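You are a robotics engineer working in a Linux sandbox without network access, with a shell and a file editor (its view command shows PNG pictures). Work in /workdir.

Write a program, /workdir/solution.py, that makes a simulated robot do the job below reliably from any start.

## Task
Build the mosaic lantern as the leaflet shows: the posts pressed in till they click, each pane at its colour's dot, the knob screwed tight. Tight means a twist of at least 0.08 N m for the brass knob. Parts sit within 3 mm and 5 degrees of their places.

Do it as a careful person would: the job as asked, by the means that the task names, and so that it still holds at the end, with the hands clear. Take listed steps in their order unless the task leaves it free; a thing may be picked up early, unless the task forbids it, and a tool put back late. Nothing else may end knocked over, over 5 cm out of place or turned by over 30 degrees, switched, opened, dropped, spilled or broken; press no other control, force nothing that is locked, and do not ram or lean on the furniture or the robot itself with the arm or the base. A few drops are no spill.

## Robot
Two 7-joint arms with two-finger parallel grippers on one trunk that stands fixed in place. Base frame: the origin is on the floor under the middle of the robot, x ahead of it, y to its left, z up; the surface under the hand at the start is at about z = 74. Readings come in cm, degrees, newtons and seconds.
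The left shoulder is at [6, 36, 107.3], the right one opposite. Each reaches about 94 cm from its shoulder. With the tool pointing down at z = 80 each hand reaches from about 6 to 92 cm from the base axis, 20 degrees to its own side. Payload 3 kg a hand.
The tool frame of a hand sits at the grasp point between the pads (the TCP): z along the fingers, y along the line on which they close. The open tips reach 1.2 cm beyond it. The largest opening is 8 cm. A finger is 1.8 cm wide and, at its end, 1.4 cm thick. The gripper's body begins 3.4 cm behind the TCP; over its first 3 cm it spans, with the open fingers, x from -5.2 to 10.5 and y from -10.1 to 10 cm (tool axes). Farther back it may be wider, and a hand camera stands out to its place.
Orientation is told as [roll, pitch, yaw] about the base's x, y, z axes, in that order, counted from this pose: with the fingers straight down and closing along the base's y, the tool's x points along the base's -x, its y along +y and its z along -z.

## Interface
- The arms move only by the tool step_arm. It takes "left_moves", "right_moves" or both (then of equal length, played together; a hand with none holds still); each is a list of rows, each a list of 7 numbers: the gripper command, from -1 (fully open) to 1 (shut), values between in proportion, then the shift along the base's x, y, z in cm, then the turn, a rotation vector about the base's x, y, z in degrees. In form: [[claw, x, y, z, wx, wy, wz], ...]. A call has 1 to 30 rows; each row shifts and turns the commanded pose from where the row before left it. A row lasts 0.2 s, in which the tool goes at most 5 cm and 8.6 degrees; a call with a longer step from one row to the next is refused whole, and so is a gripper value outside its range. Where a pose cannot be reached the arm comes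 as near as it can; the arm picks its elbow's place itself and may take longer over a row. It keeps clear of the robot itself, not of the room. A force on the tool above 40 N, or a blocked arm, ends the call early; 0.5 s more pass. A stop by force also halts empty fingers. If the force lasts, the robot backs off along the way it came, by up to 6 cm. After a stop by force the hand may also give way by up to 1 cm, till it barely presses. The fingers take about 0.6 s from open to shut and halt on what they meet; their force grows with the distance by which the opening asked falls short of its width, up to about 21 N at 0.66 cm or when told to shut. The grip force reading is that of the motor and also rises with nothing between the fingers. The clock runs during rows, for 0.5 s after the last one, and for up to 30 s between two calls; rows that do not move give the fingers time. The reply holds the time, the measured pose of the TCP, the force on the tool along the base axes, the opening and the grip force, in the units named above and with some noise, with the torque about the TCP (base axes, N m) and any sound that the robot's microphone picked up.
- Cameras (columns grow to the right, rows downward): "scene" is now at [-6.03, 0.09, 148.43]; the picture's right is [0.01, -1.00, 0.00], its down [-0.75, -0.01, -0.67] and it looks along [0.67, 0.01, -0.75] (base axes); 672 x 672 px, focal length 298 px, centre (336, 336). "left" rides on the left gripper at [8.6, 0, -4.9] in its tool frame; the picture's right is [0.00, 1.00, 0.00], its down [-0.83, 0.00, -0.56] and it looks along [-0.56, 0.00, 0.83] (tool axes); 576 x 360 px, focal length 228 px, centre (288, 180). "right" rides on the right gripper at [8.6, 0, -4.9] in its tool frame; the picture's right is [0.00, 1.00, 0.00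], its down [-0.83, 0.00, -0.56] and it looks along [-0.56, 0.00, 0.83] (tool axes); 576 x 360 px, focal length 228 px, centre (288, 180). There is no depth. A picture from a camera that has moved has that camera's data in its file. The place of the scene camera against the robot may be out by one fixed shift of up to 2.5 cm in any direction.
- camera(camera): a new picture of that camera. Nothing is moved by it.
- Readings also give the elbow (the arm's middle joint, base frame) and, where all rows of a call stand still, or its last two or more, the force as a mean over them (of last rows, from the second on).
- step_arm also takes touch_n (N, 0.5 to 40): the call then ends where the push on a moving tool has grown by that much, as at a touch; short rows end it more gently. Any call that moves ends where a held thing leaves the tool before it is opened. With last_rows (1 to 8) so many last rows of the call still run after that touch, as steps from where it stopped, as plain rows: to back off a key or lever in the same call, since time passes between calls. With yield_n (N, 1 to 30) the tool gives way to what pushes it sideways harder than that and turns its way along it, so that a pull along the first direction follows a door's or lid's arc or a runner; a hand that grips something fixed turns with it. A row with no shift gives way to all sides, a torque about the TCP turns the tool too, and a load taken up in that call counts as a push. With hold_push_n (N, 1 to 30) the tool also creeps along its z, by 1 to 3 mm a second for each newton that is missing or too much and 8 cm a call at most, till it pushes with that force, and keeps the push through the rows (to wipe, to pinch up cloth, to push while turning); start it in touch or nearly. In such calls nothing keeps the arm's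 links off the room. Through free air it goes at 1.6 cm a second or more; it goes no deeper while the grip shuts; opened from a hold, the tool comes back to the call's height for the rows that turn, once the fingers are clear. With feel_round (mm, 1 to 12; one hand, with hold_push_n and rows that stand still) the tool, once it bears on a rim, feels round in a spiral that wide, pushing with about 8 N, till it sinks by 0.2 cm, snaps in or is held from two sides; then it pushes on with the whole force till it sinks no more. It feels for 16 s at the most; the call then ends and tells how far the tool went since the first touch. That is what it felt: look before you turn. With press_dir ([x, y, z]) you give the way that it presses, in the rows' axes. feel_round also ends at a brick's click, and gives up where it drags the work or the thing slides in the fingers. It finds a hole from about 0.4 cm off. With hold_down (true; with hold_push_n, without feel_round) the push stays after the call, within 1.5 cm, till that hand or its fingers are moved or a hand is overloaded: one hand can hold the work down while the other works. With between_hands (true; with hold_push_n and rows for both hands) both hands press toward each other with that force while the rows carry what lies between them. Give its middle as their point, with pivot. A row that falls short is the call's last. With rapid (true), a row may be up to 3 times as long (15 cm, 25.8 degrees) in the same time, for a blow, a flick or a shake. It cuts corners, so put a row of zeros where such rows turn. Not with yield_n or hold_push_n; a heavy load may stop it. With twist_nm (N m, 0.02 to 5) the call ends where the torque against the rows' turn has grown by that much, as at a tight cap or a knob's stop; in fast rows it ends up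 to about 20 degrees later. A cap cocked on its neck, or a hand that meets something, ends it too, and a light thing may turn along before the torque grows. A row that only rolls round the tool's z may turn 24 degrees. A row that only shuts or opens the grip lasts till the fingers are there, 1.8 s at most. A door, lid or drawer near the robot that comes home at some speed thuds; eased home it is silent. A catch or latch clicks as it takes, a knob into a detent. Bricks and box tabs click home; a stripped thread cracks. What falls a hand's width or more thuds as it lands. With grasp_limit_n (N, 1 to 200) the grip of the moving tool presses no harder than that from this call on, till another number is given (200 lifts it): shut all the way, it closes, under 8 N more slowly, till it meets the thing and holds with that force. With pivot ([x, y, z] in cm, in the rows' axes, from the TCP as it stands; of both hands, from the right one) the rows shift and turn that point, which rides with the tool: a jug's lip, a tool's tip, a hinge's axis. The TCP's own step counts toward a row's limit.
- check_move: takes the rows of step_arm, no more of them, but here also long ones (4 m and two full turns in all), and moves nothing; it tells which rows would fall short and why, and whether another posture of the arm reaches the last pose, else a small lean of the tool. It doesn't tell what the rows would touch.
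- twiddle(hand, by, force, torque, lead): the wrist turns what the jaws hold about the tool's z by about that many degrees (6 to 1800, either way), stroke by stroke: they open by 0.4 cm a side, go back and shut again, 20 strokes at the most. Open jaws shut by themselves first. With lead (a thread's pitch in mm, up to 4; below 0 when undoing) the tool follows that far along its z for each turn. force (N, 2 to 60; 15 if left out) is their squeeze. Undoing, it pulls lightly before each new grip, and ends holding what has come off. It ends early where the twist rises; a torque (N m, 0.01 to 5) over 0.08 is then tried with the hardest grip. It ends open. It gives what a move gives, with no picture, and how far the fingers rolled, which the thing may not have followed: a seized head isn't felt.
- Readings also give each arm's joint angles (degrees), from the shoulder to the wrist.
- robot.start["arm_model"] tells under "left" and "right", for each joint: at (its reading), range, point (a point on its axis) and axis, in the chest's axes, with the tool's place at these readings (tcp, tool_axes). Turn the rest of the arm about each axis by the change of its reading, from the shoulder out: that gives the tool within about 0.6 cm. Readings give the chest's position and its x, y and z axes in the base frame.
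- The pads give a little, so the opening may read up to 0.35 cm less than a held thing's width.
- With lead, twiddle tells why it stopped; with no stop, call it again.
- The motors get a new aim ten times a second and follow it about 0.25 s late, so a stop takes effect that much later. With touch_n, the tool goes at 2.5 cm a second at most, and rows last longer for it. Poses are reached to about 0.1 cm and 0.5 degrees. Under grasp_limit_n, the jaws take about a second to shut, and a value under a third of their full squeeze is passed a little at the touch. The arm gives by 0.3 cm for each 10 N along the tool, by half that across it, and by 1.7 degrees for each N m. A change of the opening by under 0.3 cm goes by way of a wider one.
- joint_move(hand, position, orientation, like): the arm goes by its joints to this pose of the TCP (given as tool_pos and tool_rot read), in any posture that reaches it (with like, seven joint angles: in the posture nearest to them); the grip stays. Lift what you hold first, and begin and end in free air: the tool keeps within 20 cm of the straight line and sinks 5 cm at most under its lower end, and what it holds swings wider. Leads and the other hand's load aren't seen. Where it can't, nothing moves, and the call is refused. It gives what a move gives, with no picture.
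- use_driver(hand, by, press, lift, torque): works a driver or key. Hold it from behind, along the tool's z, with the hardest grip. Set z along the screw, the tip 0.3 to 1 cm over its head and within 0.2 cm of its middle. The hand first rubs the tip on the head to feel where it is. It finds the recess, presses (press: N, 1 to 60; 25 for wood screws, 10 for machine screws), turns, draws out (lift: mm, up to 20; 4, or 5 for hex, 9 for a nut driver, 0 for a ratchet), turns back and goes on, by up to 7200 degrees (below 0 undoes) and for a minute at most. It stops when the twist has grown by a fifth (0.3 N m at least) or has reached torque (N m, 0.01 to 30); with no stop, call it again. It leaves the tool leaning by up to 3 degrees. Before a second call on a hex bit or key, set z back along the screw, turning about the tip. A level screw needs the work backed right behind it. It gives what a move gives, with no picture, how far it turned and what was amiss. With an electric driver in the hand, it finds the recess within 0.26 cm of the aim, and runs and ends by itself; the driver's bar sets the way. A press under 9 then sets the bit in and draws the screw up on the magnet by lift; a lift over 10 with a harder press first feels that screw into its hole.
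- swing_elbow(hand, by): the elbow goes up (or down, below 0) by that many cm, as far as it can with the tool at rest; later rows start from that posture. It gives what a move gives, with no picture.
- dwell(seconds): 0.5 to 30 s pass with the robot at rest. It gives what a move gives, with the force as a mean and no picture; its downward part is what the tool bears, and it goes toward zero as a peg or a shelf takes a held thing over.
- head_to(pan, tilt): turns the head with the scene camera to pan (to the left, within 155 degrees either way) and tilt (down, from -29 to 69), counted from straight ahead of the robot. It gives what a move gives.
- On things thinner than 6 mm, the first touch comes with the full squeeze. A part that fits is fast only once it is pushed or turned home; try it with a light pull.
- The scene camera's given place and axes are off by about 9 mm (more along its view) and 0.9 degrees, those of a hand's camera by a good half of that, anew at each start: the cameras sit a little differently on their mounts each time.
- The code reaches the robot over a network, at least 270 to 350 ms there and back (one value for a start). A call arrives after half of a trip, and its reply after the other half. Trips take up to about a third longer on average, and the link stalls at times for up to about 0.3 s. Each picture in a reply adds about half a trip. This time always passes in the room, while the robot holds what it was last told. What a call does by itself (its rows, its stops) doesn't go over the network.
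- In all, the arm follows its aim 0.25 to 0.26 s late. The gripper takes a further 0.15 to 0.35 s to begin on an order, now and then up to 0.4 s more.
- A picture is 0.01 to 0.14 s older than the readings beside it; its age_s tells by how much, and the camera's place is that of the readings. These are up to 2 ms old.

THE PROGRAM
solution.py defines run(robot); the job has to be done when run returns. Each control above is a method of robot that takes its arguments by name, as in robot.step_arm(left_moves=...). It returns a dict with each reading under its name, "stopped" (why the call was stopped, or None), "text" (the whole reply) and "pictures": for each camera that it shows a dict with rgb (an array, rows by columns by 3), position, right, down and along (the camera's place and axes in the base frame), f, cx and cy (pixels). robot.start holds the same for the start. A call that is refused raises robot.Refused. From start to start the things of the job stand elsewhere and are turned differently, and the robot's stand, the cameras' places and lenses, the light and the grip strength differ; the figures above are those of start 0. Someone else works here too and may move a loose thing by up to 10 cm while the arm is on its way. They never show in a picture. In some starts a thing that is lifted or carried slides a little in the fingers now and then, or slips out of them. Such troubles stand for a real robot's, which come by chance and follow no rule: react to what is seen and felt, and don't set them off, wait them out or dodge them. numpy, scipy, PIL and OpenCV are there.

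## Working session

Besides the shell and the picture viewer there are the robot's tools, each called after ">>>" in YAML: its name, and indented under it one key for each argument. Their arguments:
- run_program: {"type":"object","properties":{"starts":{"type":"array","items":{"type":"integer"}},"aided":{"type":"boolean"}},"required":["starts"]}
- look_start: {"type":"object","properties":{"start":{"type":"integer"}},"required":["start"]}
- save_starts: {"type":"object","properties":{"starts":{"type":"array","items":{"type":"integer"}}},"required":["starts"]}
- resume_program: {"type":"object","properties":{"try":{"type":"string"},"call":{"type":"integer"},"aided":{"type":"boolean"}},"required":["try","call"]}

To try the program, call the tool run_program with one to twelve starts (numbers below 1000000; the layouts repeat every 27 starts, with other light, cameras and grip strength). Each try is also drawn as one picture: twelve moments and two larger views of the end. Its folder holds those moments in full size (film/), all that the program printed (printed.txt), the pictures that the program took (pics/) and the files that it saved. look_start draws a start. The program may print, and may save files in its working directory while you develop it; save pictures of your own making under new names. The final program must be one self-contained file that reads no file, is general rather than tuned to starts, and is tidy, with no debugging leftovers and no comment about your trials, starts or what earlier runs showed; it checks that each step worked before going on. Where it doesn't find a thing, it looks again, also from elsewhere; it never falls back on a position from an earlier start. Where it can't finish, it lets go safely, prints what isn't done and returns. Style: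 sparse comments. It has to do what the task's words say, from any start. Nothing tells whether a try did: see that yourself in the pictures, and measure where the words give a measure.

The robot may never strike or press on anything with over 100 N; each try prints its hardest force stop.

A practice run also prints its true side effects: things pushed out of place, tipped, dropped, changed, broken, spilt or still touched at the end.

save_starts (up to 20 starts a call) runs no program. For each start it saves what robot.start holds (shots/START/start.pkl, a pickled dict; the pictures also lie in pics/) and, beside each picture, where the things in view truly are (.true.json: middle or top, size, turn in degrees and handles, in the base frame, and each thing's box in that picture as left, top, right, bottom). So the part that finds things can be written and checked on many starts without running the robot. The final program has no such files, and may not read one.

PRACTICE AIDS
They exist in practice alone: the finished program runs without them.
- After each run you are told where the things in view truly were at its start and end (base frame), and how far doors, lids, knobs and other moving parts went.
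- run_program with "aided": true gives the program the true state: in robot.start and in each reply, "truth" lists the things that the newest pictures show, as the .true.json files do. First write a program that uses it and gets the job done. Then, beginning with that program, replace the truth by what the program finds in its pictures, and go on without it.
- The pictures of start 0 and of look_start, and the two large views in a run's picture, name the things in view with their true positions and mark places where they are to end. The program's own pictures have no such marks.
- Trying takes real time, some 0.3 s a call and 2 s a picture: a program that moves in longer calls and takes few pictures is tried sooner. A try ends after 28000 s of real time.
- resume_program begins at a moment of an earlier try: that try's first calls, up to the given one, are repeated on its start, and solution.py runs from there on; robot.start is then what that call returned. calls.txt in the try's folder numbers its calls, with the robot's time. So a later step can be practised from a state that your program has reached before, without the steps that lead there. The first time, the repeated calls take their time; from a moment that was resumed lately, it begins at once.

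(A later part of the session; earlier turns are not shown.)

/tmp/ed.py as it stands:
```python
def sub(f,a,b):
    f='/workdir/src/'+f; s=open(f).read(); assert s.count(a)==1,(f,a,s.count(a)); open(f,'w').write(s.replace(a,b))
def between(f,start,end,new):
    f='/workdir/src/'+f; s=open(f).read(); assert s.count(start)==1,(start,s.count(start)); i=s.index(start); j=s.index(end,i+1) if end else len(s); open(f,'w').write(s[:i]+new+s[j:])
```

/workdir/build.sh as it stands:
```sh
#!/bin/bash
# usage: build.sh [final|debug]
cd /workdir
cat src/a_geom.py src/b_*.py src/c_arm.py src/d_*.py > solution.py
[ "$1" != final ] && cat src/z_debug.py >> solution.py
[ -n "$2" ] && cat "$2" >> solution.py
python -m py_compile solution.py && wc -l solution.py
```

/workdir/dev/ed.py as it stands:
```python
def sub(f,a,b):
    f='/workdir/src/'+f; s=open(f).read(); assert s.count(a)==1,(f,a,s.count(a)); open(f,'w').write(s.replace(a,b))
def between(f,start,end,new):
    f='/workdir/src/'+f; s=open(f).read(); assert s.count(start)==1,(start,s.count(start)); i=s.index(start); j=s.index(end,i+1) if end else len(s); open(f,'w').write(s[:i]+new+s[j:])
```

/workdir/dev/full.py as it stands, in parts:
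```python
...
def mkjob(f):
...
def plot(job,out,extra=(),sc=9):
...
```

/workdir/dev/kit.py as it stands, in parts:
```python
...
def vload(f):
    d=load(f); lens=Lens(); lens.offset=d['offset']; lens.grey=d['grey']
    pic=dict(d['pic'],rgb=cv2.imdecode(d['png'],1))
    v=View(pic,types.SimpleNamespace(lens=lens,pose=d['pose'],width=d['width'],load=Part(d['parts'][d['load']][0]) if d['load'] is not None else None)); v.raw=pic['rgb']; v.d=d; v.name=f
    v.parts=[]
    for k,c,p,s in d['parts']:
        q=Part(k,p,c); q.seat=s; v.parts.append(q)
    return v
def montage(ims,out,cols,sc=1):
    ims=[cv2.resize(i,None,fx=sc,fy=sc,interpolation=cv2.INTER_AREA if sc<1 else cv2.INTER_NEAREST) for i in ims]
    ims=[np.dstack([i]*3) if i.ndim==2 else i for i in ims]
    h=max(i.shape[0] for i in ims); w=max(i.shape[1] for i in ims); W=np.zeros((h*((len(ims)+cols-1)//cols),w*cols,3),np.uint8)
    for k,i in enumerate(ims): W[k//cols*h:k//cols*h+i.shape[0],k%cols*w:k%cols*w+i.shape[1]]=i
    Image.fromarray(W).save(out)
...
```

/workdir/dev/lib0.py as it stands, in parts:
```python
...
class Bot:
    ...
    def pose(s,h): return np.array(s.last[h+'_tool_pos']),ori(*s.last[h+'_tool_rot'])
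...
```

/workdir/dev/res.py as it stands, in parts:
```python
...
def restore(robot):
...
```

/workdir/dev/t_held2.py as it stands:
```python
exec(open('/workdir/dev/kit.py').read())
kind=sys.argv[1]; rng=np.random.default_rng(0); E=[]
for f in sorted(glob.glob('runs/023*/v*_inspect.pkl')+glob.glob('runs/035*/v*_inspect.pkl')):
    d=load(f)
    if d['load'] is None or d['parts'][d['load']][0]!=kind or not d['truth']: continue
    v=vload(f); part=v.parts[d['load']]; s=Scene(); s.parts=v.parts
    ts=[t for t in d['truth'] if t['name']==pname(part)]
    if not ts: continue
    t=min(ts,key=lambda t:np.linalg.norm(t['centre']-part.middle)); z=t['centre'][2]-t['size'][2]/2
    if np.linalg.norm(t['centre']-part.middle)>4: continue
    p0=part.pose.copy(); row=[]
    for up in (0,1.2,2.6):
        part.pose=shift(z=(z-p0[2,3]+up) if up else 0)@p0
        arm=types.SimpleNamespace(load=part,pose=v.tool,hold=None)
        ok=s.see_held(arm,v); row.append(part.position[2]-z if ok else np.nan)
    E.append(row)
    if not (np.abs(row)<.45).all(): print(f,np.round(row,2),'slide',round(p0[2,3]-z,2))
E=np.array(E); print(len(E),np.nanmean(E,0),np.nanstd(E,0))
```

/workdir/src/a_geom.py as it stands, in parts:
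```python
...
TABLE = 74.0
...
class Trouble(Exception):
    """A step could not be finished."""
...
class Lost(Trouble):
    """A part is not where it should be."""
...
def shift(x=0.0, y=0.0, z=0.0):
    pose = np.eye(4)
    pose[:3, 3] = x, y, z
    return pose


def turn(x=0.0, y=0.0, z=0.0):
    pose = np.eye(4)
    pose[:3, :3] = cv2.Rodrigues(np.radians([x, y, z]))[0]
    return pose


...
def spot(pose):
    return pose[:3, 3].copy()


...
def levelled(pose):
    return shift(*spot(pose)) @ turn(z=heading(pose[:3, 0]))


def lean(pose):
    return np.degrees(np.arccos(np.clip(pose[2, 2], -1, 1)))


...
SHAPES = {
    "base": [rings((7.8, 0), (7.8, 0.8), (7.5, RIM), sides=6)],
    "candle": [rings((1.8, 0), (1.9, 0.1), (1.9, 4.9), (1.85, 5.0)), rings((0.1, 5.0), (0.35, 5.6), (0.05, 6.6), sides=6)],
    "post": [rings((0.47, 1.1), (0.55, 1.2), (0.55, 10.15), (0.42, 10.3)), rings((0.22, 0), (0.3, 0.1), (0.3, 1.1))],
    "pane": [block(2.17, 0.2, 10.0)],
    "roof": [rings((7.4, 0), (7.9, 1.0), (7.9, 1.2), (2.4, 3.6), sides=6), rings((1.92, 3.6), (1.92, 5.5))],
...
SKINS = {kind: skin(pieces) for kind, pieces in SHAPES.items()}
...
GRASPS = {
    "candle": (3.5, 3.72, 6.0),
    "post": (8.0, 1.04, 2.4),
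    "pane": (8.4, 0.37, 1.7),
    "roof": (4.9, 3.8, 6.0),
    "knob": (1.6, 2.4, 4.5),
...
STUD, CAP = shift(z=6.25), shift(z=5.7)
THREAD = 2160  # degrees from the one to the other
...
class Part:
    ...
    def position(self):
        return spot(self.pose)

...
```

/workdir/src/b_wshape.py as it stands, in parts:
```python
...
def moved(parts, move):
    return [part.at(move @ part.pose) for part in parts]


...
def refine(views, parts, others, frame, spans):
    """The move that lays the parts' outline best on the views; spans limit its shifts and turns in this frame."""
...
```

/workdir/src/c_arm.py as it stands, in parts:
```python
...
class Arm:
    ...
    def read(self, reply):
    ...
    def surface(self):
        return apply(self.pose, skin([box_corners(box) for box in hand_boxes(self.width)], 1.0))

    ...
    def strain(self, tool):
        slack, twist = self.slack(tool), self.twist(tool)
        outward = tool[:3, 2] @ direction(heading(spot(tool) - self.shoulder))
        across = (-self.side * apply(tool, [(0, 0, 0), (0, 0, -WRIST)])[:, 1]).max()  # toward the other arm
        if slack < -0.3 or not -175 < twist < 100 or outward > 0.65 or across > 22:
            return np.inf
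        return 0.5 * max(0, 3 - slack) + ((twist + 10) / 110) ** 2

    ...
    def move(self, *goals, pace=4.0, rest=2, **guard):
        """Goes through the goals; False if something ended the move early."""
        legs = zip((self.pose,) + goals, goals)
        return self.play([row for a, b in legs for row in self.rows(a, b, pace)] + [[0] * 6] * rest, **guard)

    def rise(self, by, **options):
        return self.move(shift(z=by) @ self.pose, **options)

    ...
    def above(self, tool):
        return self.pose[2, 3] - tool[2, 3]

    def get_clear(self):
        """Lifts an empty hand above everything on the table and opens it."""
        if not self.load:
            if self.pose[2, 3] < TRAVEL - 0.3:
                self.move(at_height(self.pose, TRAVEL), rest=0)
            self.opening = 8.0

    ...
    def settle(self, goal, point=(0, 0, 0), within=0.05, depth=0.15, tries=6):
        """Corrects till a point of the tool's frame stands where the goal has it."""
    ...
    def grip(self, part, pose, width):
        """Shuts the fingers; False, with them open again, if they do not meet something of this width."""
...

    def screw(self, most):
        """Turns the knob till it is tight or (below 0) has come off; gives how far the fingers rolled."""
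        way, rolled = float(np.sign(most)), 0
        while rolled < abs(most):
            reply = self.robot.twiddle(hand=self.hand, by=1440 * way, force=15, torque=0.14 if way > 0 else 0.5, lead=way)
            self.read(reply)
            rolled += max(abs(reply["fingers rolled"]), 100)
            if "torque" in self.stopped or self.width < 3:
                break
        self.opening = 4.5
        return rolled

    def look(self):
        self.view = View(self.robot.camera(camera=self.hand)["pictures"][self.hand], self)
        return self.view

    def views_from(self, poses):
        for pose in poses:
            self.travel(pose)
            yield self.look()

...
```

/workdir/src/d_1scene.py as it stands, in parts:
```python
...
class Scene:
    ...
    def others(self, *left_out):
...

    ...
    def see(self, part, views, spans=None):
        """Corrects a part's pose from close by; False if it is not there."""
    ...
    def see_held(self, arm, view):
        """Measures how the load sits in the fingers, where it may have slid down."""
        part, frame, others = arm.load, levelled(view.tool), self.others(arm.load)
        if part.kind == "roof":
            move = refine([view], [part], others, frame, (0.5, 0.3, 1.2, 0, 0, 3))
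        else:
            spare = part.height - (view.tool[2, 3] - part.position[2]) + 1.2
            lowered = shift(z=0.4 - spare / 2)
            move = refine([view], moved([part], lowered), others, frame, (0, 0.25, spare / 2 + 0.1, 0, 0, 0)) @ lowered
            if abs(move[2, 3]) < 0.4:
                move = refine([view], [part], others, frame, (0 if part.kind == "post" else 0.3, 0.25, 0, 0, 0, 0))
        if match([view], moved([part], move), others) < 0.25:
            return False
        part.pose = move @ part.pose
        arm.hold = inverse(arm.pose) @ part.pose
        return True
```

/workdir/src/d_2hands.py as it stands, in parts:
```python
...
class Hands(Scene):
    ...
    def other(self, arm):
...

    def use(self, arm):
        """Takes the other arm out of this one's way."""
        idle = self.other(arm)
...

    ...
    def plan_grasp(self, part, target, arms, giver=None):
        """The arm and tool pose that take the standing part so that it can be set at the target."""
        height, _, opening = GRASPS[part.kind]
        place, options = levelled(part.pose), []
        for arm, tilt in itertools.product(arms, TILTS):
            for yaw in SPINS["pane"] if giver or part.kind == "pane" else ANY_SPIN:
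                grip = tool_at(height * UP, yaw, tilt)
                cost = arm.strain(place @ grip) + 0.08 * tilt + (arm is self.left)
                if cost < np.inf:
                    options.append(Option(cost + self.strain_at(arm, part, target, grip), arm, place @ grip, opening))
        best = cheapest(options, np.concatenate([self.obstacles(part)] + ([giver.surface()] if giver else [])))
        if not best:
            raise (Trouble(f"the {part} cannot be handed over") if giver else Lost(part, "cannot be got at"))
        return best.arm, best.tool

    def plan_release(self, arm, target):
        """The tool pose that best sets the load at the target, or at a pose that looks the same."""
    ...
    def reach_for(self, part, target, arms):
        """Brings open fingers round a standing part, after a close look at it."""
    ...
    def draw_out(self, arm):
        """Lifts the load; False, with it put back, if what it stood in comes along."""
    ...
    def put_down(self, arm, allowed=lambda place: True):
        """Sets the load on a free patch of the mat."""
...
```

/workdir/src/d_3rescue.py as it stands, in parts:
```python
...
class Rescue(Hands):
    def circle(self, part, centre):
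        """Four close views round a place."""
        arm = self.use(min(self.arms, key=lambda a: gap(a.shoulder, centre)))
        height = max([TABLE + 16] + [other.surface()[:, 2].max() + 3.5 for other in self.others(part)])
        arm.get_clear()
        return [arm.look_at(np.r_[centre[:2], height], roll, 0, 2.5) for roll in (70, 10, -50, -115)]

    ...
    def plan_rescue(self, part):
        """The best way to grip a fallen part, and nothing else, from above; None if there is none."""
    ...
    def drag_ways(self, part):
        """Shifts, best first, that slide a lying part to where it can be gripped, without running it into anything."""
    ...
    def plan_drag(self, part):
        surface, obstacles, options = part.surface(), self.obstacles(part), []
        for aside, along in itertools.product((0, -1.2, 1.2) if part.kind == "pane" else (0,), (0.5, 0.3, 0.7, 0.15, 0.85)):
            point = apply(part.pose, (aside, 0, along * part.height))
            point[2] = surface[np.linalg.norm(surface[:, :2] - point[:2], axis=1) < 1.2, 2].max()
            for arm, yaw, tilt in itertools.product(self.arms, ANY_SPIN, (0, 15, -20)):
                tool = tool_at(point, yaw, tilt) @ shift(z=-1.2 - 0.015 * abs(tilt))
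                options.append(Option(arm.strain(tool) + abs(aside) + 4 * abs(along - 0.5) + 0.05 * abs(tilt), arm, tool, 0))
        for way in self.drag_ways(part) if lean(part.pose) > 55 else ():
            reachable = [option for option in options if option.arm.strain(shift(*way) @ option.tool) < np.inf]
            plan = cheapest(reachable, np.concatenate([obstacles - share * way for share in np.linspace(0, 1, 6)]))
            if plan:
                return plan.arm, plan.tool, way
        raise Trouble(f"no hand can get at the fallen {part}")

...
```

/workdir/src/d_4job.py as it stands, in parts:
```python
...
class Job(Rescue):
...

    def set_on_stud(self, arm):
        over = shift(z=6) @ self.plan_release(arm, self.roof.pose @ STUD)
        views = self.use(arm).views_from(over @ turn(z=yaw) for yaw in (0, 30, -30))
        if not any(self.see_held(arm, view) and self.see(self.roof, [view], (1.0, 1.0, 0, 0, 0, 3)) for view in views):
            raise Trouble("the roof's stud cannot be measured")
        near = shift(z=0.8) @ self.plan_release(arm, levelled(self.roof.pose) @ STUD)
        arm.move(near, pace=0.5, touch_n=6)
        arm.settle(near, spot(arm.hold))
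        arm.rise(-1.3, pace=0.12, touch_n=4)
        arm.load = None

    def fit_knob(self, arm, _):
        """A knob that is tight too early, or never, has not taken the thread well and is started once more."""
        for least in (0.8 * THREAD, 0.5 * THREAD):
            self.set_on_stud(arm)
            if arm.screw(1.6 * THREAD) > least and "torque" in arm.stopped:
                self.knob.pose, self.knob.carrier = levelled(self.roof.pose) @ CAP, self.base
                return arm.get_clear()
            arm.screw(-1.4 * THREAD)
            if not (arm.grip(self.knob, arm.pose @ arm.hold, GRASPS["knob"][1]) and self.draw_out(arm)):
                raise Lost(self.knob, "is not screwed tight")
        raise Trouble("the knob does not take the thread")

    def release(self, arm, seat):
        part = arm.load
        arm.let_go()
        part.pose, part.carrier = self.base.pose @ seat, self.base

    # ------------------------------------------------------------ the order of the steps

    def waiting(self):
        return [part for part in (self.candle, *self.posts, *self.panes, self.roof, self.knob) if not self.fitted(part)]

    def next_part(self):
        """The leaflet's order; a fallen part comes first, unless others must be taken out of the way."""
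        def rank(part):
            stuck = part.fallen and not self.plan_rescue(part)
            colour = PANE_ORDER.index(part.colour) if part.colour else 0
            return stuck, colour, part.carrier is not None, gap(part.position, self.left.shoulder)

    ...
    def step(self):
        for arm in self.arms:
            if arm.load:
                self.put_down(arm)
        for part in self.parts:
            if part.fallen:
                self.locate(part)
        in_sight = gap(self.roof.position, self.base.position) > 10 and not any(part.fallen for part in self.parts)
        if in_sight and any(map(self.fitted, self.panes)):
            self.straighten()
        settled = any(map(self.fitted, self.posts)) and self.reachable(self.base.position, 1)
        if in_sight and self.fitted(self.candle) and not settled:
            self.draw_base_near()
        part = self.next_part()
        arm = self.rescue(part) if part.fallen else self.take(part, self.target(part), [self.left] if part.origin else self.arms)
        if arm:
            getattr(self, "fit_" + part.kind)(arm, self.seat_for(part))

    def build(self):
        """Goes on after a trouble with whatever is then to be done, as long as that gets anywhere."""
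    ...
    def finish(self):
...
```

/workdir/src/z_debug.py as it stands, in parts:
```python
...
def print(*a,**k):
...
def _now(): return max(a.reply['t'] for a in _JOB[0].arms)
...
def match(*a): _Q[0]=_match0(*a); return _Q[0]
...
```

```bash
cd /workdir; python - <<'E'
import glob,re,os
n=0
for p in sorted(glob.glob('runs/*/printed.txt')):
    r=os.path.dirname(p); 
    if int(r[5:8])<18: continue
    L=open(p).read().split('\n')
    for i,l in enumerate(L):
        if 'slipped' in l and 'DROP' not in L[i-1] and 'drop' not in L[i-1].lower(): print(r[5:],l,'|',L[i+1][:70] if i+1<len(L) else '')
        m=re.match(r'   held \S+ (.*?) True q\S+ \[(.*?)\]',l)
        if m: print(r[5:],'   slide',m[1],m[2].split()[-1])
print(len([1 for p in glob.glob('runs/0[2-4]*/printed.txt')]))
E
sed -n '/^1067/,/^1290/p' runs/041_start61/log.txt | grep -v "look_at" | sed 's/F\[.*\] w/ w/' | cut -c1-330 | head -50
```

```text
019_start10    slide candle -0.61
020_start11    slide post -0.87
021_start11 Not done: the candle slipped out of the fingers | 
022_start11    slide green pane 0.45
022_start12 the candle slipped out of the fingers |    search 97.6 candle True [56.9  4.5 74. ] ERR [0.05 0.1  0.  ] tilt 
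022_start12    slide yellow pane 0.5
022_start12    slide yellow pane 0.5
022_start15    slide yellow pane -1.
022_start16    slide green pane -0.58
023_start18    slide candle -2.43
023_start18    slide roof -0.43
023_start20    slide green pane 0.5
023_start21 the candle slipped out of the fingers |    search 100.9 candle True [62.2  7.2 74. ] ERR [-0.06  0.01  0.  ] t
023_start21 the post slipped out of the fingers |    search 226.8 post True [79.3 31.1 74. ] ERR [-2.8  -0.85 -0.65] til
027_start21     raise Dropped(f"the {part} slipped out of the fingers", part) | <run_path>.Dropped: ('the post slipped out of the fingers', <<run_path
029_start21     raise Dropped(f"the {part} slipped out of the fingers", part) | <run_path>.Dropped: ('the post slipped out of the fingers', <<run_path
033_start24 Trouble: the post slipped out of the fingers | !!STOP 328.1 _play<travel<use<circle stopped in row 1 (right hand): th
033_start24 Trouble: the yellow pane slipped out of the fingers |    fallen 720.0 yellow pane q0.35 n4 [ 72.3 -19.1  76.4] in None ERR [
035_start26    slide yellow pane 0.43
035_start27    slide post -1.14
035_start27    slide yellow pane -1.63
035_start28    slide post -1.1
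035_start28 Trouble: the green pane slipped out of the fingers |    located 1102.4 green pane [66.8 29.8 74.2] lean 90 in None
036_start29 Trouble: the knob slipped out of the fingers | Trouble: the knob cannot be found
037_start42    slide post -2.19
037_start44 Trouble: the roof slipped out of the fingers |    located 728.7 roof [ 85.3 -22.2  75.8] lean 0 in None
037_start45    slide green pane -1.53
037_start45 Trouble: the knob slipped out of the fingers |    located 748.1 knob [58.9 -2.7 75.4] lean 0 in None
037_start47    slide post -1.59
038_start48    slide green pane -2.34
038_start52 Trouble: the post slipped out of the fingers |    located 453.0 post [73.8 16.6 74.6] lean 90 in None
041_start59    slide green pane -2.18
041_start61    slide post -1.37
041_start61    slide knob -1.46
76
   PIC 96 circle
   fallen 1067.6 knob q0.79 n4 [ 58.8 -25.5  75.4] in None ERR [ 0.04 -0.05  0.05] tilt 0.0/0
   located 1067.6 knob [ 58.8 -25.5  75.4] lean 0 in None
1078.1 r _play<travel<reach_for<take p[59.0, -25.48, 97.33] r[-0.3, -0.3, 26.1]  w7.94 j4 127.1 j7 -13.9 
1080.6 r _play<reach_for<take<_take p[58.73, -25.55, 81.47] r[-0.2, 0.1, 25.8]  w4.46 j4 129.3 j7 -10.5 
   PIC 97 reach_for
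   see 1080.6 knob True q0.77 [-0.01 -0.04  0.  ] lean 0.0 ERR [-0.02 -0.01  0.05] tilt 0.0/0
1082.4 r _play<close_in<reach_for<take p[58.77, -25.47, 78.61] r[0.3, -0.2, 25.8]  w4.46 j4 128.4 j7 -10.6 
1084.8 r _play<close_in<reach_for<take p[59.01, -25.75, 75.64] r[0.0, 0.1, 26.2]  w4.46 j4 126.6 j7 -10.3 
1086.1 r _play<settle<close_in<reach_for p[58.82, -25.64, 75.6] r[0.0, 0.1, 26.2]  w4.46 j4 127.0 j7 -10.1 
1088.0 r _play<jaws<grip<take p[58.82, -25.63, 75.58] r[0.0, 0.1, 26.2]  w2.31 j4 126.9 j7 -10.1 
1089.6 r _play<draw_out<take<_take p[58.75, -25.59, 78.08] r[0.0, 0.1, 26.2]  w2.29 j4 128.2 j7 -10.5 
1091.5 r weigh<draw_out<take<_take p[58.75, -25.59, 78.08] r[0.0, 0.1, 26.2]  w2.29 j4 128.2 j7 -10.5 
   weigh knob 0.52
1095.7 r _play<travel<views_from<set_on_stud p[64.02, -3.16, 97.77] r[0.2, -0.2, 35.9]  w2.29 j4 97.2 j7 -1.9 
   PIC 98 set_on_stud
   held 1095.7 knob True q0.65 [-0.   -0.04 -1.46] ERR [ 0.09 -0.03  0.08] tilt 0.4/2
   see 1095.7 roof True q0.87 [0.01 0.01 0.  ] lean 0.3 ERR [ 0.02 -0.06 -0.17] tilt 0.3/0
1099.3 r _play<set_on_stud<fit_knob p[64.41, -3.17, 94.18] r[-0.2, 0.0, 35.8]  w2.29 j4 97.6 j7 -1.2 
1100.5 r _play<settle<set_on_stud<fit_knob p[64.32, -3.19, 94.06] r[-0.2, 0.1, 35.8]  w2.29 j4 97.9 j7 -1.2 
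1101.8 r _play<settle<set_on_stud<fit_knob p[64.32, -3.19, 94.07] r[-0.2, 0.0, 35.8]  w2.29 j4 97.9 j7 -1.2 
1103.0 r _play<settle<set_on_stud<fit_knob p[64.25, -3.11, 94.13] r[-0.2, 0.0, 35.8]  w2.29 j4 97.9 j7 -1.1 
1104.2 r _play<settle<set_on_stud<fit_knob p[64.24, -3.11, 94.11] r[-0.2, 0.0, 35.8]  w2.29 j4 98.0 j7 -1.1 
1105.5 r _play<settle<set_on_stud<fit_knob p[64.24, -3.23, 94.08] r[-0.2, 0.0, 35.8]  w2.29 j4 98.1 j7 -1.2 
1106.8 r _play<settle<set_on_stud<fit_knob p[64.24, -3.23, 94.07] r[-0.2, 0.0, 35.8]  w2.29 j4 98.1 j7 -1.2 
1109.3 r _play<set_on_stud<fit_knob p[64.21, -3.17, 93.5] r[-0.6, 0.1, 35.9]  w2.29 j4 98.3 j7 -0.7 stopped in row 8 (right hand): TOUCH
1174.7 r screw<fit_knob p[64.28, -3.22, 93.22] r[-0.6, 0.3, -74.4]  w3.66 j4 97.9 j7 101.1 fingers rolled: 1010.0 strokes: 7
1239.8 r screw<fit_knob p[64.16, -3.19, 93.06] r[0.0, 0.3, -74.5]  w3.75 j4 98.8 j7 101.3 fingers rolled: 900.0 strokes: 6
1261.0 r screw<fit_knob p[64.09, -3.14, 93.84] r[0.0, -0.4, 105.5]  w0.0 j4 98.4 j7 -67.3 fingers rolled: 0.0 strokes: 0 stopped: the grip shut on nothing
1263.3 r screw<fit_knob p[64.1, -3.14, 93.84] r[0.0, -0.4, 105.5]  w0.0 j4 98.4 j7 -67.3 fingers rolled: 0.0 strokes: 0 stopped: the jaws are shut, and hold nothing
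1264.4 r _play<jaws<grip<fit_knob p[64.1, -3.14, 93.84] r[0.0, -0.4, 105.5]  w0.0 j4 98.4 j7 -67.3 
1266.2 r _play<jaws<grip<fit_knob p[64.1, -3.15, 93.85] r[-0.1, -0.4, 105.5]  w4.51 j4 98.4 j7 -67.3 
Trouble: the knob is not screwed tight
1267.3 r _play<get_clear<circle<locate p[64.13, -3.31, 97.43] r[0.2, -0.3, 105.4]  w4.51 j4 96.9 j7 -68.3 
   PIC 99 circle
   PIC 100 circle
   PIC 101 circle
   PIC 102 circle
   see 1285.3 holder True q0.70 [0.01 0.02 0.  ] lean 0.0 
   fallen 1285.3 knob q0.77 n4 [64.1 -3.2 91.2] in None ERR [-0.04 -0.02 -0.03] tilt 0.0/0
   located 1285.3 knob [64.1 -3.2 91.2] lean 0 in None
1303.2 r _play<travel<reach_for<take p[64.32, -3.16, 97.47] r[0.1, 0.1, 27.8]  w8.0 j4 96.4 j7 5.0 
1304.7 r _play<reach_for<take<_take p[64.08, -3.22, 97.48] r[0.0, -0.2, 28.3]  w4.49 j4 97.2 j7 4.6 
   PIC 103 reach_for
   see 1304.7 knob True q0.78 [0.02 0.05 0.  ] lean 0.0 ERR [-0.07 -0.01 -0.03] tilt 0.0/0
1306.5 r _play<close_in<reach_for<take p[64.26, -3.1, 94.46] r[0.0, -0.2, 28.3]  w4.49 j4 98.0 j7 5.0 
1308.9 r _play<close_in<reach_for<take p[64.1, -3.22, 91.3] r[0.2, 0.3, 27.8]  w4.49 j4 99.0 j7 5.6 
1310.2 r _play<settle<close_in<reach_for p[64.1, -3.22, 91.31] r[0.2, 0.3, 27.8]  w4.49 j4 99.0 j7 5.6 
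1311.4 r _play<settle<close_in<reach_for p[64.11, -3.21, 91.43] r[0.2, 0.3, 27.8]  w4.49 j4 99.0 j7 5.6 
1313.5 r _play<jaws<grip<take p[64.11, -3.22, 91.42] r[0.2, 0.3, 27.8]  w2.39 j4 99.0 j7 5.6 
```

```bash
cd /workdir; cat > /tmp/e.py <<'E'
exec(open('/workdir/dev/ed.py').read())
between('c_arm.py','    def screw(','    def look(self)','''    def screw(self, most):
        """Turns the knob till it is tight or (below 0) has come off; gives how far the fingers rolled."""
        way, rolled = float(np.sign(most)), 0
        while rolled < abs(most) - 30:
            reply = self.robot.twiddle(hand=self.hand, by=way * min(1440, abs(most) - rolled), force=15,
                                       torque=0.14 if way > 0 else 0.5, lead=way)
            self.read(reply)
            rolled += max(abs(reply["fingers rolled"]), 100)
            if "torque" in self.stopped or self.width < 3:
                break
        self.opening = 4.5
        return rolled

''')
between('d_4job.py','    def set_on_stud(','    def release(','''    def set_on_stud(self, arm):
        """Lowers the knob onto the roof's stud and starts the thread."""
        over = shift(z=6) @ self.plan_release(arm, self.roof.pose @ STUD)
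        for view in self.use(arm).views_from(over @ turn(z=yaw) for yaw in (0, 30, -30, 0)):
            if self.see_held(arm, view) and self.see(self.roof, [view], (1.0, 1.0, 0, 0, 0, 3)):
                near = shift(z=0.8) @ self.plan_release(arm, levelled(self.roof.pose) @ STUD)
                if arm.move(near, pace=0.5, touch_n=6):
                    arm.settle(near, spot(arm.hold))
                    arm.rise(-1.3, pace=0.12, touch_n=4)
                    arm.load = None
                    return
        raise Trouble("the knob cannot be set on the roof's stud")

    def tighten(self, arm, least):
        """Screws the knob down; False if it is tight too early, or never, as when it has not taken the thread well."""
        slid = arm.above(self.roof.pose @ STUD) - GRASPS["knob"][0]
        if slid > 0.3:  # a first stroke makes it stay on the stud while the fingers take a deeper hold
            least -= arm.screw(160)
            arm.rise(-slid, pace=0.3, touch_n=6)
        if arm.screw(1.6 * THREAD) < least or "torque" not in arm.stopped:
            return False
        self.knob.pose, self.knob.carrier = levelled(self.roof.pose) @ CAP, self.base
        arm.get_clear()
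        return True

    def fit_knob(self, arm, _):
        if lean(arm.hold) < 177:  # the wrist can only turn a knob that is held straight
            return self.put_down(arm)
        for least in (0.8 * THREAD, 0.5 * THREAD):
            self.set_on_stud(arm)
            if self.tighten(arm, least):
                return
            arm.screw(-1.4 * THREAD)
            self.knob.pose = levelled(self.roof.pose) @ STUD
            if not (arm.grip(self.knob, self.knob.pose, GRASPS["knob"][1]) and self.draw_out(arm)):
                raise Lost(self.knob, "is not screwed tight")
        raise Trouble("the knob does not take the thread")

''')
sub('d_4job.py','''        part = self.next_part()
''','''        part = self.next_part()
        if part is self.knob and not part.fallen and np.linalg.norm(spot(part.pose - self.roof.pose @ CAP)) < 0.9:
            return self.tighten(self.reach_for(part, part.pose, self.arms), 0)
''')
sub('d_2hands.py','''                cost = arm.strain(place @ grip) + 0.08 * tilt + (arm is self.left)''','''                cost = arm.strain(place @ grip) + (1.5 if part is self.knob else 0.08) * tilt + (arm is self.left)''')
sub('d_3rescue.py','''        height = max([TABLE + 16] + [other.surface()[:, 2].max() + 3.5 for other in self.others(part)])
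''','''        room = 3.5 + {"roof": 5.5, "knob": 1.5}.get(part.kind, 0)  # it may have come to rest on top of the lantern
        height = max([TABLE + 16] + [other.surface()[:, 2].max() + room for other in self.others(part)])
''')
sub('d_3rescue.py','ANY_SPIN, (0, 15, -20)):','ANY_SPIN, (0, 15, 27, 38, -20)):')
E
python /tmp/e.py; cat > /tmp/k.py <<'E'
exec(open('/workdir/dev/full.py').read())
fs=sorted(glob.glob('runs/041_start56/v*_circle.pkl'))[-4:]; vs=[vload(f) for f in fs]; job=mkjob(fs[0])
part=[p for p in job.panes if not p.carrier][0]; print(part.middle,part.pose[:3,2],job.mat,job.leaflet[:,0].min())
print(job.plan_rescue(part), job.drag_ways(part))
try: print(job.plan_drag(part))
except Trouble as e: print(e)
montage([plot(job,None)[:450,100:800],cv2.resize(vs[1].raw[::-1,::-1],(700,438))],'/tmp/k.png',2)
E
python /tmp/k.py
```

```text
[92.526 27.492 74.2  ] [0.037 0.999 0.   ] (array([ 54.5  , -34.872]), array([87.901, 35.114])) 95.5545
None [array([-18.987,   0.709,   0.   ]), array([-18.084,  -5.828,   0.   ]), array([-18.566,  -9.814,   0.   ]), array([-18.575,   3.995,   0.   ]), array([-16.62 ,   3.575,   0.   ]), array([-20.531,   4.416,   0.   ]), array([ -4.836, -22.486,   0.   ]), array([-16.988,   0.634,   0.   ]), array([-16.579, -12.889,   0.   ]), array([-16.797,  -8.88 ,   0.   ]), array([-16.181,  -5.214,   0.   ]), array([ -8.667, -21.304,   0.   ])]
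no hand can get at the fallen purple pane
```

View /tmp/k.png

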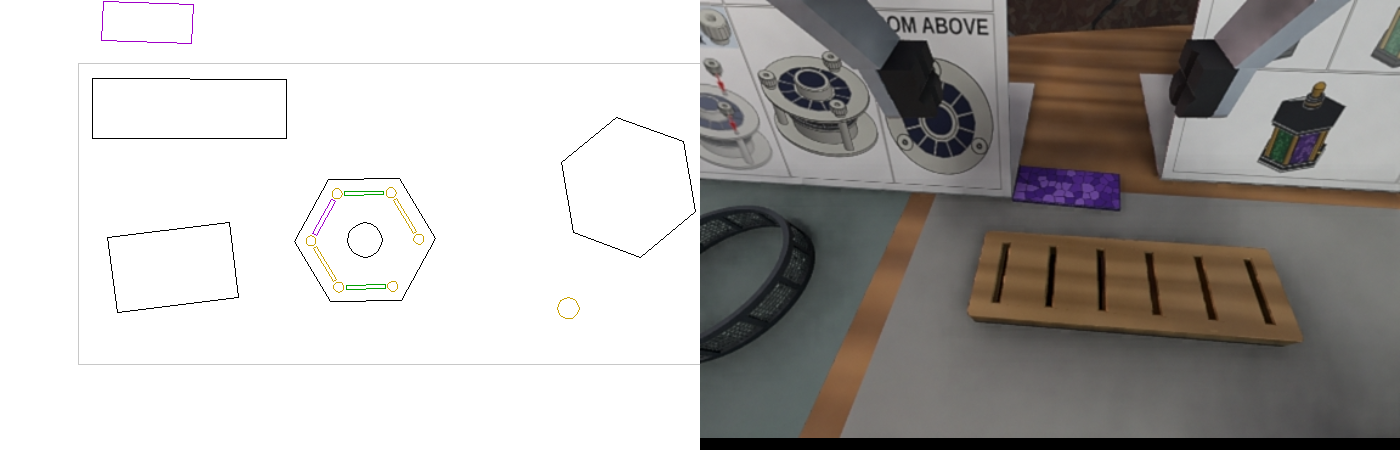

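```bash
cd /workdir; cat > /tmp/e.py <<'E'
exec(open('/workdir/dev/ed.py').read())
sub('d_3rescue.py','ANY_SPIN, (0, 15, 27, 38, -20)):','ANY_SPIN, (0, 15, -20)):')
E
python /tmp/e.py; cat > /tmp/t.py <<'E'
def run(robot):
    job=restore(robot); job.fit_knob(job.right,None); print(_now(),[str(p) for p in job.waiting()]); job.build(); job.finish(); print(_now(),[str(p) for p in job.waiting()])
E
python dev/res.py runs/041_start61/v098_set_on_stud.pkl /tmp/t.py
```

```text
1907 solution.py
506 1096.1 s camera
```

>>> resume_program:
  try: "041_start61"
  call: 506
  aided: true

```text
start 61: the program ran to its end; ended at 1292 s after 12 calls; force stops 0; side effects: none; picture: runs/042_start61/film.png
truly, at the start (base frame, cm): lantern base middle [76.4, -5.4, 74.9], turned -90.0 degrees; pillar candle middle [59.2, -14.6, 77.3], turned 130.0 degrees; lantern roof middle [79.9, -27.4, 77.2], turned -87.0 degrees; yellow mosaic pane middle [82.9, 21.3, 79.4], turned 0.0 degrees; green mosaic pane middle [82.9, 24.9, 79.4], turned 0.0 degrees; purple mosaic pane middle [82.9, 17.7, 79.4], turned 0.0 degrees; yellow mosaic pane middle [82.9, 10.5, 79.4], turned 0.0 degrees; green mosaic pane middle [82.9, 6.9, 79.4], turned 0.0 degrees; purple mosaic pane middle [82.9, 14.1, 79.4], turned 0.0 degrees; brass knob middle [57.3, -31.9, 75.3], turned -56.0 degrees; brass post middle [63.5, 19.1, 79.8], turned -85.0 degrees; brass post middle [63.9, 14.1, 79.8], turned -85.0 degrees; brass post middle [64.3, 9.1, 79.8], turned -85.0 degrees; brass post middle [68.5, 19.5, 79.8], turned -85.0 degrees; brass post middle [68.9, 14.5, 79.8], turned -85.0 degrees; brass post middle [69.3, 9.5, 79.8], turned -85.0 degrees
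truly, at the end (base frame, cm): lantern base middle [64.2, -3.2, 74.9], turned -85.0 degrees; pillar candle middle [64.1, -3.2, 77.9], turned 129.0 degrees; lantern roof middle [64.2, -3.2, 87.4], turned -84.0 degrees; yellow mosaic pane middle [67.2, -7.5, 79.6], turned 36.0 degrees; green mosaic pane middle [69.4, -2.7, 79.6], turned -84.0 degrees; purple mosaic pane middle [62.1, -8.0, 79.6], turned -25.0 degrees; yellow mosaic pane middle [61.1, 1.0, 79.6], turned 36.0 degrees; green mosaic pane middle [59.0, -3.7, 79.6], turned -85.0 degrees; purple mosaic pane middle [66.3, 1.5, 79.6], turned -25.0 degrees; brass knob middle [64.2, -3.2, 91.2], turned -38.0 degrees; brass post middle [69.6, -5.7, 79.9], turned -84.0 degrees; brass post middle [64.7, -9.2, 79.9], turned -84.0 degrees; brass post middle [69.1, 0.2, 79.9], turned -114.0 degrees; brass post middle [59.3, -6.7, 79.9], turned -85.0 degrees; brass post middle [63.6, 2.7, 79.9], turned -100.0 degrees; brass post middle [58.7, -0.7, 79.9], turned -96.0 degrees
   held 1097.7 knob True q0.66 [ 0.   -0.03 -1.47] ERR [ 0.08 -0.01  0.03] tilt 0.4/2
1286.9 []
1291.6 []
```

```bash
cd /workdir; cat runs/042_start61/log.txt | sed 's/M.* T\[/T[/' | cut -c1-300 | tail -16; grep -h "screw<" runs/037*/log.txt | sed 's/^\([0-9.]*\).*p\[\([^]]*\)\].*fingers rolled/\1 \2 rolled/' | cut -c1-150 | head -30; python dev/res.py runs/041_start61/v099_circle.pkl
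```

```text
1097.7 r travel<views_from<set_on_stud<fit_knob p[64.33, -3.17, 97.83] r[0.2, -0.2, 36.4] F[-0.9, 0.6, 0.0] T[-0.02, -0.02, 0.03] w2.27 j4 96.4 j7 -2.5 
   PIC 1 set_on_stud
   held 1097.7 knob True q0.66 [ 0.   -0.03 -1.47] ERR [ 0.08 -0.01  0.03] tilt 0.4/2
   see 1097.7 roof True q0.86 [ 0.02 -0.01  0.  ] lean 0.3 ERR [ 0.02 -0.04 -0.17] tilt 0.3/0
1101.3 r set_on_stud<fit_knob p[64.27, -3.23, 94.17] r[-0.2, 0.0, 35.9] F[-0.3, 0.2, -0.3] T[0.01, -0.04, -0.01] w2.27 j4 98.0 j7 -1.2 
1103.8 r set_on_stud<fit_knob p[64.26, -3.25, 93.53] r[-0.5, 0.0, 35.9] F[0.3, -0.2, 0.1] T[-0.13, -0.09, 0.01] w2.27 j4 98.3 j7 -1.0 stopped in row 8 (right hand): TOUCH
1120.7 r screw<tighten<fit_knob p[64.21, -3.23, 93.5] r[-0.4, 0.1, -4.3] F[0.3, 0.3, 0.4] T[0.02, -0.01, 0.03] w3.67 j4 98.2 j7 36.5 fingers rolled: 160.0 strokes: 3
1123.1 r tighten<fit_knob p[64.21, -3.19, 91.73] r[-0.4, 0.1, -4.3] F[-0.7, 0.6, -0.6] T[0.0, 0.0, 0.0] w4.44 j4 98.7 j7 36.6 
1191.2 r screw<tighten<fit_knob p[64.18, -3.25, 91.49] r[-0.7, 0.1, -74.4] F[0.7, 0.9, -0.1] T[0.01, 0.01, -0.04] w3.82 j4 98.4 j7 100.8 fingers rolled: 970.0 strokes: 6
1258.4 r screw<tighten<fit_knob p[64.2, -3.21, 91.34] r[-0.4, 0.5, -74.9] F[-0.8, -0.9, -0.8] T[0.03, 0.01, 0.03] w3.8 j4 98.8 j7 100.9 fingers rolled: 900.0 strokes: 6
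1285.1 r screw<tighten<fit_knob p[64.15, -3.28, 91.36] r[0.1, 0.5, 27.9] F[-0.1, 0.7, -0.1] T[0.02, -0.01, 0.01] w3.72 j4 98.7 j7 5.5 fingers rolled: 112.0 strokes: 3 stopped: the twist at the wrist rose to the torque asked for
1286.9 r get_clear<tighten<fit_knob p[64.11, -3.25, 97.52] r[0.1, 0.5, 27.9] F[0.3, 0.4, 0.5] T[-0.01, -0.01, 0.01] w4.53 j4 96.5 j7 4.9 
1286.9 []
1288.3 l travel<finish p[48.02, 41.98, 103.98] r[0.1, 0.2, 0.0] F[0.1, -0.1, -0.5] T[0.01, 0.0, -0.04] w7.96 j4 143.9 j7 -7.1 
1291.6 r travel<finish p[47.9, -42.3, 103.94] r[-0.1, 0.0, 0.3] F[0.3, 1.0, 0.5] T[0.0, 0.01, -0.02] w7.98 j4 144.2 j7 -6.6 
1291.6 []
809.2 67.97, 3.5, 91.71 rolled: 1000.0 strokes: 7
873.5 67.91, 3.4, 91.52 rolled: 910.0 strokes: 6
909.1 68.01, 3.49, 91.39 rolled: 242.0 strokes: 4 stopped: the twist at the wrist rose to the torque asked for
754.3 68.13, 3.77, 91.84 rolled: 1010.0 strokes: 7
818.1 68.14, 3.7, 91.59 rolled: 900.0 strokes: 6
854.3 68.13, 3.68, 91.55 rolled: 235.0 strokes: 4 stopped: the twist at the wrist rose to the torque asked for
873.7 68.34, 3.26, 91.7 rolled: 990.0 strokes: 7
936.4 68.34, 3.25, 91.4 rolled: 910.0 strokes: 6
972.8 68.3, 3.2, 91.31 rolled: 260.0 strokes: 4 stopped: the twist at the wrist rose to the torque asked for
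846.9 65.09, -1.12, 91.69 rolled: 1020.0 strokes: 7
911.3 65.26, -1.19, 91.4 rolled: 900.0 strokes: 6
948.6 65.15, -0.98, 91.27 rolled: 235.0 strokes: 4 stopped: the twist at the wrist rose to the torque asked for
888.8 67.83, 3.17, 91.88 rolled: 1010.0 strokes: 7
953.7 67.71, 3.11, 91.56 rolled: 900.0 strokes: 6
991.0 67.85, 3.17, 91.51 rolled: 235.0 strokes: 4 stopped: the twist at the wrist rose to the torque asked for
847.1 62.85, 11.61, 91.86 rolled: 1020.0 strokes: 7
910.8 62.83, 11.56, 91.69 rolled: 900.0 strokes: 6
947.1 62.79, 11.57, 91.6 rolled: 226.0 strokes: 4 stopped: the twist at the wrist rose to the torque asked for
775.9 68.2, 3.36, 91.7 rolled: 1000.0 strokes: 7
839.8 68.19, 3.18, 91.47 rolled: 900.0 strokes: 6
876.3 68.15, 3.25, 91.4 rolled: 260.0 strokes: 4 stopped: the twist at the wrist rose to the torque asked for
797.8 68.3, 4.1, 91.83 rolled: 1010.0 strokes: 7
861.3 68.29, 4.05, 91.56 rolled: 910.0 strokes: 6
898.7 68.31, 4.05, 91.45 rolled: 235.0 strokes: 4 stopped: the twist at the wrist rose to the torque asked for
1905 solution.py
523 1273.2 s camera
```

>>> resume_program:
  try: "041_start61"
  call: 523
  aided: true

```text
start 61: the program ran to its end; ended at 1347 s after 19 calls; force stops 0; side effects: none; picture: runs/043_start61/film.png
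truly, at the start (base frame, cm): lantern base middle [76.4, -5.4, 74.9], turned -90.0 degrees; pillar candle middle [59.2, -14.6, 77.3], turned 130.0 degrees; lantern roof middle [79.9, -27.4, 77.2], turned -87.0 degrees; yellow mosaic pane middle [82.9, 21.3, 79.4], turned 0.0 degrees; green mosaic pane middle [82.9, 24.9, 79.4], turned 0.0 degrees; purple mosaic pane middle [82.9, 17.7, 79.4], turned 0.0 degrees; yellow mosaic pane middle [82.9, 10.5, 79.4], turned 0.0 degrees; green mosaic pane middle [82.9, 6.9, 79.4], turned 0.0 degrees; purple mosaic pane middle [82.9, 14.1, 79.4], turned 0.0 degrees; brass knob middle [57.3, -31.9, 75.3], turned -56.0 degrees; brass post middle [63.5, 19.1, 79.8], turned -85.0 degrees; brass post middle [63.9, 14.1, 79.8], turned -85.0 degrees; brass post middle [64.3, 9.1, 79.8], turned -85.0 degrees; brass post middle [68.5, 19.5, 79.8], turned -85.0 degrees; brass post middle [68.9, 14.5, 79.8], turned -85.0 degrees; brass post middle [69.3, 9.5, 79.8], turned -85.0 degrees
truly, at the end (base frame, cm): lantern base middle [64.2, -3.2, 74.9], turned -84.0 degrees; pillar candle middle [64.1, -3.2, 77.9], turned 129.0 degrees; lantern roof middle [64.2, -3.2, 87.4], turned -84.0 degrees; yellow mosaic pane middle [67.2, -7.5, 79.6], turned 36.0 degrees; purple mosaic pane middle [62.1, -7.9, 79.6], turned -24.0 degrees; yellow mosaic pane middle [61.1, 1.0, 79.6], turned 36.0 degrees; green mosaic pane middle [59.0, -3.7, 79.6], turned -85.0 degrees; purple mosaic pane middle [66.3, 1.5, 79.6], turned -25.0 degrees; brass knob middle [64.2, -3.2, 91.2], turned -39.0 degrees; brass post middle [69.6, -5.7, 79.9], turned -84.0 degrees; brass post middle [64.8, -9.2, 79.9], turned -84.0 degrees; brass post middle [69.0,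 0.3, 79.9], turned -114.0 degrees; brass post middle [59.3, -6.7, 79.9], turned -85.0 degrees; brass post middle [63.6, 2.8, 79.9], turned -99.0 degrees; brass post middle [58.7, -0.7, 79.9], turned -96.0 degrees; fan rotor middle [64.9, 46.7, 75.0], turned -90.0 degrees
   located 1287.8 knob [64.2 -3.2 91.2] lean 0 in None
1346.9 []
```

```bash
cd /workdir; sed -i "s#glob.glob('runs/023\*/v\*_inspect.pkl')+glob.glob('runs/035\*/v\*_inspect.pkl')#glob.glob('runs/03[78]*/v*_inspect.pkl')+glob.glob('runs/041*/v*_inspect.pkl')#; s/for up in (0,1.2,2.6):/for up in ((0,.8,1.7) if kind=='roof' else (0,1.2,2.6)):/; s/z=t\['centre'\]\[2\]-t\['size'\]\[2\]\/2/z=t['centre'][2]-t['size'][2]\/2/" dev/t_held2.py; python dev/t_held2.py roof; cat > /tmp/e.py <<'E'
exec(open('/workdir/dev/ed.py').read())
sub('d_1scene.py','''            move = refine([view], [part], others, frame, (0.5, 0.3, 1.2, 0, 0, 3))
        else:
            spare = part.height - (view.tool[2, 3] - part.position[2]) + 1.2
            lowered = shift(z=0.4 - spare / 2)
''','''            move = refine([view], moved([part], lowered), others, frame, (0.5, 0.3, spare / 2 + 0.3, 0, 0, 3)) @ lowered
        else:
''')
sub('d_1scene.py','''        if part.kind == "roof":
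            move =''','''        spare = part.height - (view.tool[2, 3] - part.position[2]) + 1.2
        lowered = shift(z=0.4 - spare / 2)
        if part.kind == "roof":
            move =''')
E
python /tmp/e.py; python dev/t_held2.py roof;  python dev/t_held2.py candle
```

```text
runs/037_start40/v063_inspect.pkl [-0.06 -0.06  0.5 ] slide -0.0
runs/037_start41/v059_inspect.pkl [-0.16 -0.16  0.5 ] slide -0.09
runs/037_start42/v071_inspect.pkl [-0.1 -0.1  0.5] slide -0.03
runs/037_start43/v070_inspect.pkl [-0.    0.    0.54] slide 0.04
runs/037_start44/v076_inspect.pkl [-0.13 -0.12  0.5 ] slide -0.06
runs/037_start45/v064_inspect.pkl [-0.14 -0.13  0.5 ] slide -0.02
runs/037_start46/v063_inspect.pkl [-0.06 -0.06  0.5 ] slide 0.03
runs/037_start47/v061_inspect.pkl [-0.05 -0.04  0.58] slide 0.02
runs/038_start48/v126_inspect.pkl [-0.02 -0.02  0.71] slide 0.02
runs/038_start49/v087_inspect.pkl [-0.06 -0.07  0.5 ] slide -0.04
runs/038_start50/v095_inspect.pkl [-0.12 -0.12  0.5 ] slide -0.03
runs/038_start51/v083_inspect.pkl [-0.07 -0.07  0.5 ] slide -0.02
runs/038_start52/v092_inspect.pkl [-0.01 -0.01  0.5 ] slide 0.05
runs/038_start53/v083_inspect.pkl [-0.1 -0.1  0.5] slide 0.0
runs/038_start54/v089_inspect.pkl [-0.13 -0.13  0.5 ] slide -0.04
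runs/038_start55/v104_inspect.pkl [-0.   0.   0.5] slide 0.07
runs/041_start58/v084_inspect.pkl [-0.09 -0.08  0.54] slide 0.01
runs/041_start60/v152_inspect.pkl [-0.08 -0.07  0.5 ] slide 0.01
runs/041_start61/v085_inspect.pkl [-0.11 -0.1   0.5 ] slide -0.02
19 [-0.078 -0.076  0.52 ] [0.047 0.047 0.049]
19 [0.234 0.235 0.234] [0.066 0.068 0.066]
35 [-0.002  0.02   0.021] [0.047 0.054 0.053]
```

```bash
cd /workdir; cat > /tmp/e.py <<'E'
exec(open('/workdir/dev/ed.py').read())
sub('d_1scene.py','''        spare = part.height - (view.tool[2, 3] - part.position[2]) + 1.2
''','''        spare = SKINS[part.kind][:, 2].max() + 1.2 - (view.tool[2, 3] - part.position[2])  # before it would slip out
''')
sub('d_1scene.py','spare / 2 + 0.3, 0, 0, 3','spare / 2 + 0.5, 0, 0, 3')
E
python /tmp/e.py; python dev/t_held2.py roof;  python dev/t_held2.py candle; python -c "
exec(open('/workdir/dev/kit.py').read())
print({k:(SKINS[k][:,2].max(),SHAPES[k][0][:,2].max()) for k in SKINS})"
```

```text
19 [-0.075 -0.078 -0.077] [0.047 0.047 0.047]
35 [-0.002  0.021  0.021] [0.047 0.052 0.053]
{'base': (np.float64(1.8000000000000003), np.float64(1.8)), 'candle': (np.float64(6.6), np.float64(5.0)), 'post': (np.float64(10.3), np.float64(10.3)), 'pane': (np.float64(10.0), np.float64(10.0)), 'roof': (np.float64(5.5), np.float64(3.6)), 'knob': (np.float64(2.7), np.float64(2.7)), 'holder': (np.float64(1.8000000000000003), np.float64(1.8)), 'rack': (np.float64(1.8000000000000003), np.float64(1.8))}
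```

```bash
cd /workdir; ./build.sh final; awk 'length>130{print FILENAME": "FNR": "length}' solution.py; python - <<'E'
import ast,re
s=open('/workdir/solution.py').read(); t=ast.parse(s)
names=set()
for n in ast.walk(t):
    if isinstance(n,(ast.FunctionDef,ast.ClassDef)): names.add(n.name)
for n in t.body:
    if isinstance(n,ast.Assign):
        for x in ast.walk(n.targets[0]):
            if isinstance(x,ast.Name): names.add(x.id)
    if isinstance(n,(ast.Import,ast.ImportFrom)):
        for a in n.names: names.add(a.asname or a.name)
print([n for n in names if len(re.findall(r'\b'+n+r'\b',s))<2])
for f in ast.walk(t):
    if isinstance(f,ast.FunctionDef):
        st={x.id for x in ast.walk(f) if isinstance(x,ast.Name) and isinstance(x.ctx,ast.Store)}|{a.arg for a in f.args.args}
        ld={x.id for x in ast.walk(f) if isinstance(x,ast.Name) and isinstance(x.ctx,ast.Load)}
        u=st-ld-{'_','self'}
        if u: print(f.name,u)
E
```

```text
1816 solution.py
solution.py: 660: 131
solution.py: 1289: 132
['fit_roof', 'fit_post', 'fit_pane', 'fit_candle', 'run', 'fit_knob', '__str__']
```

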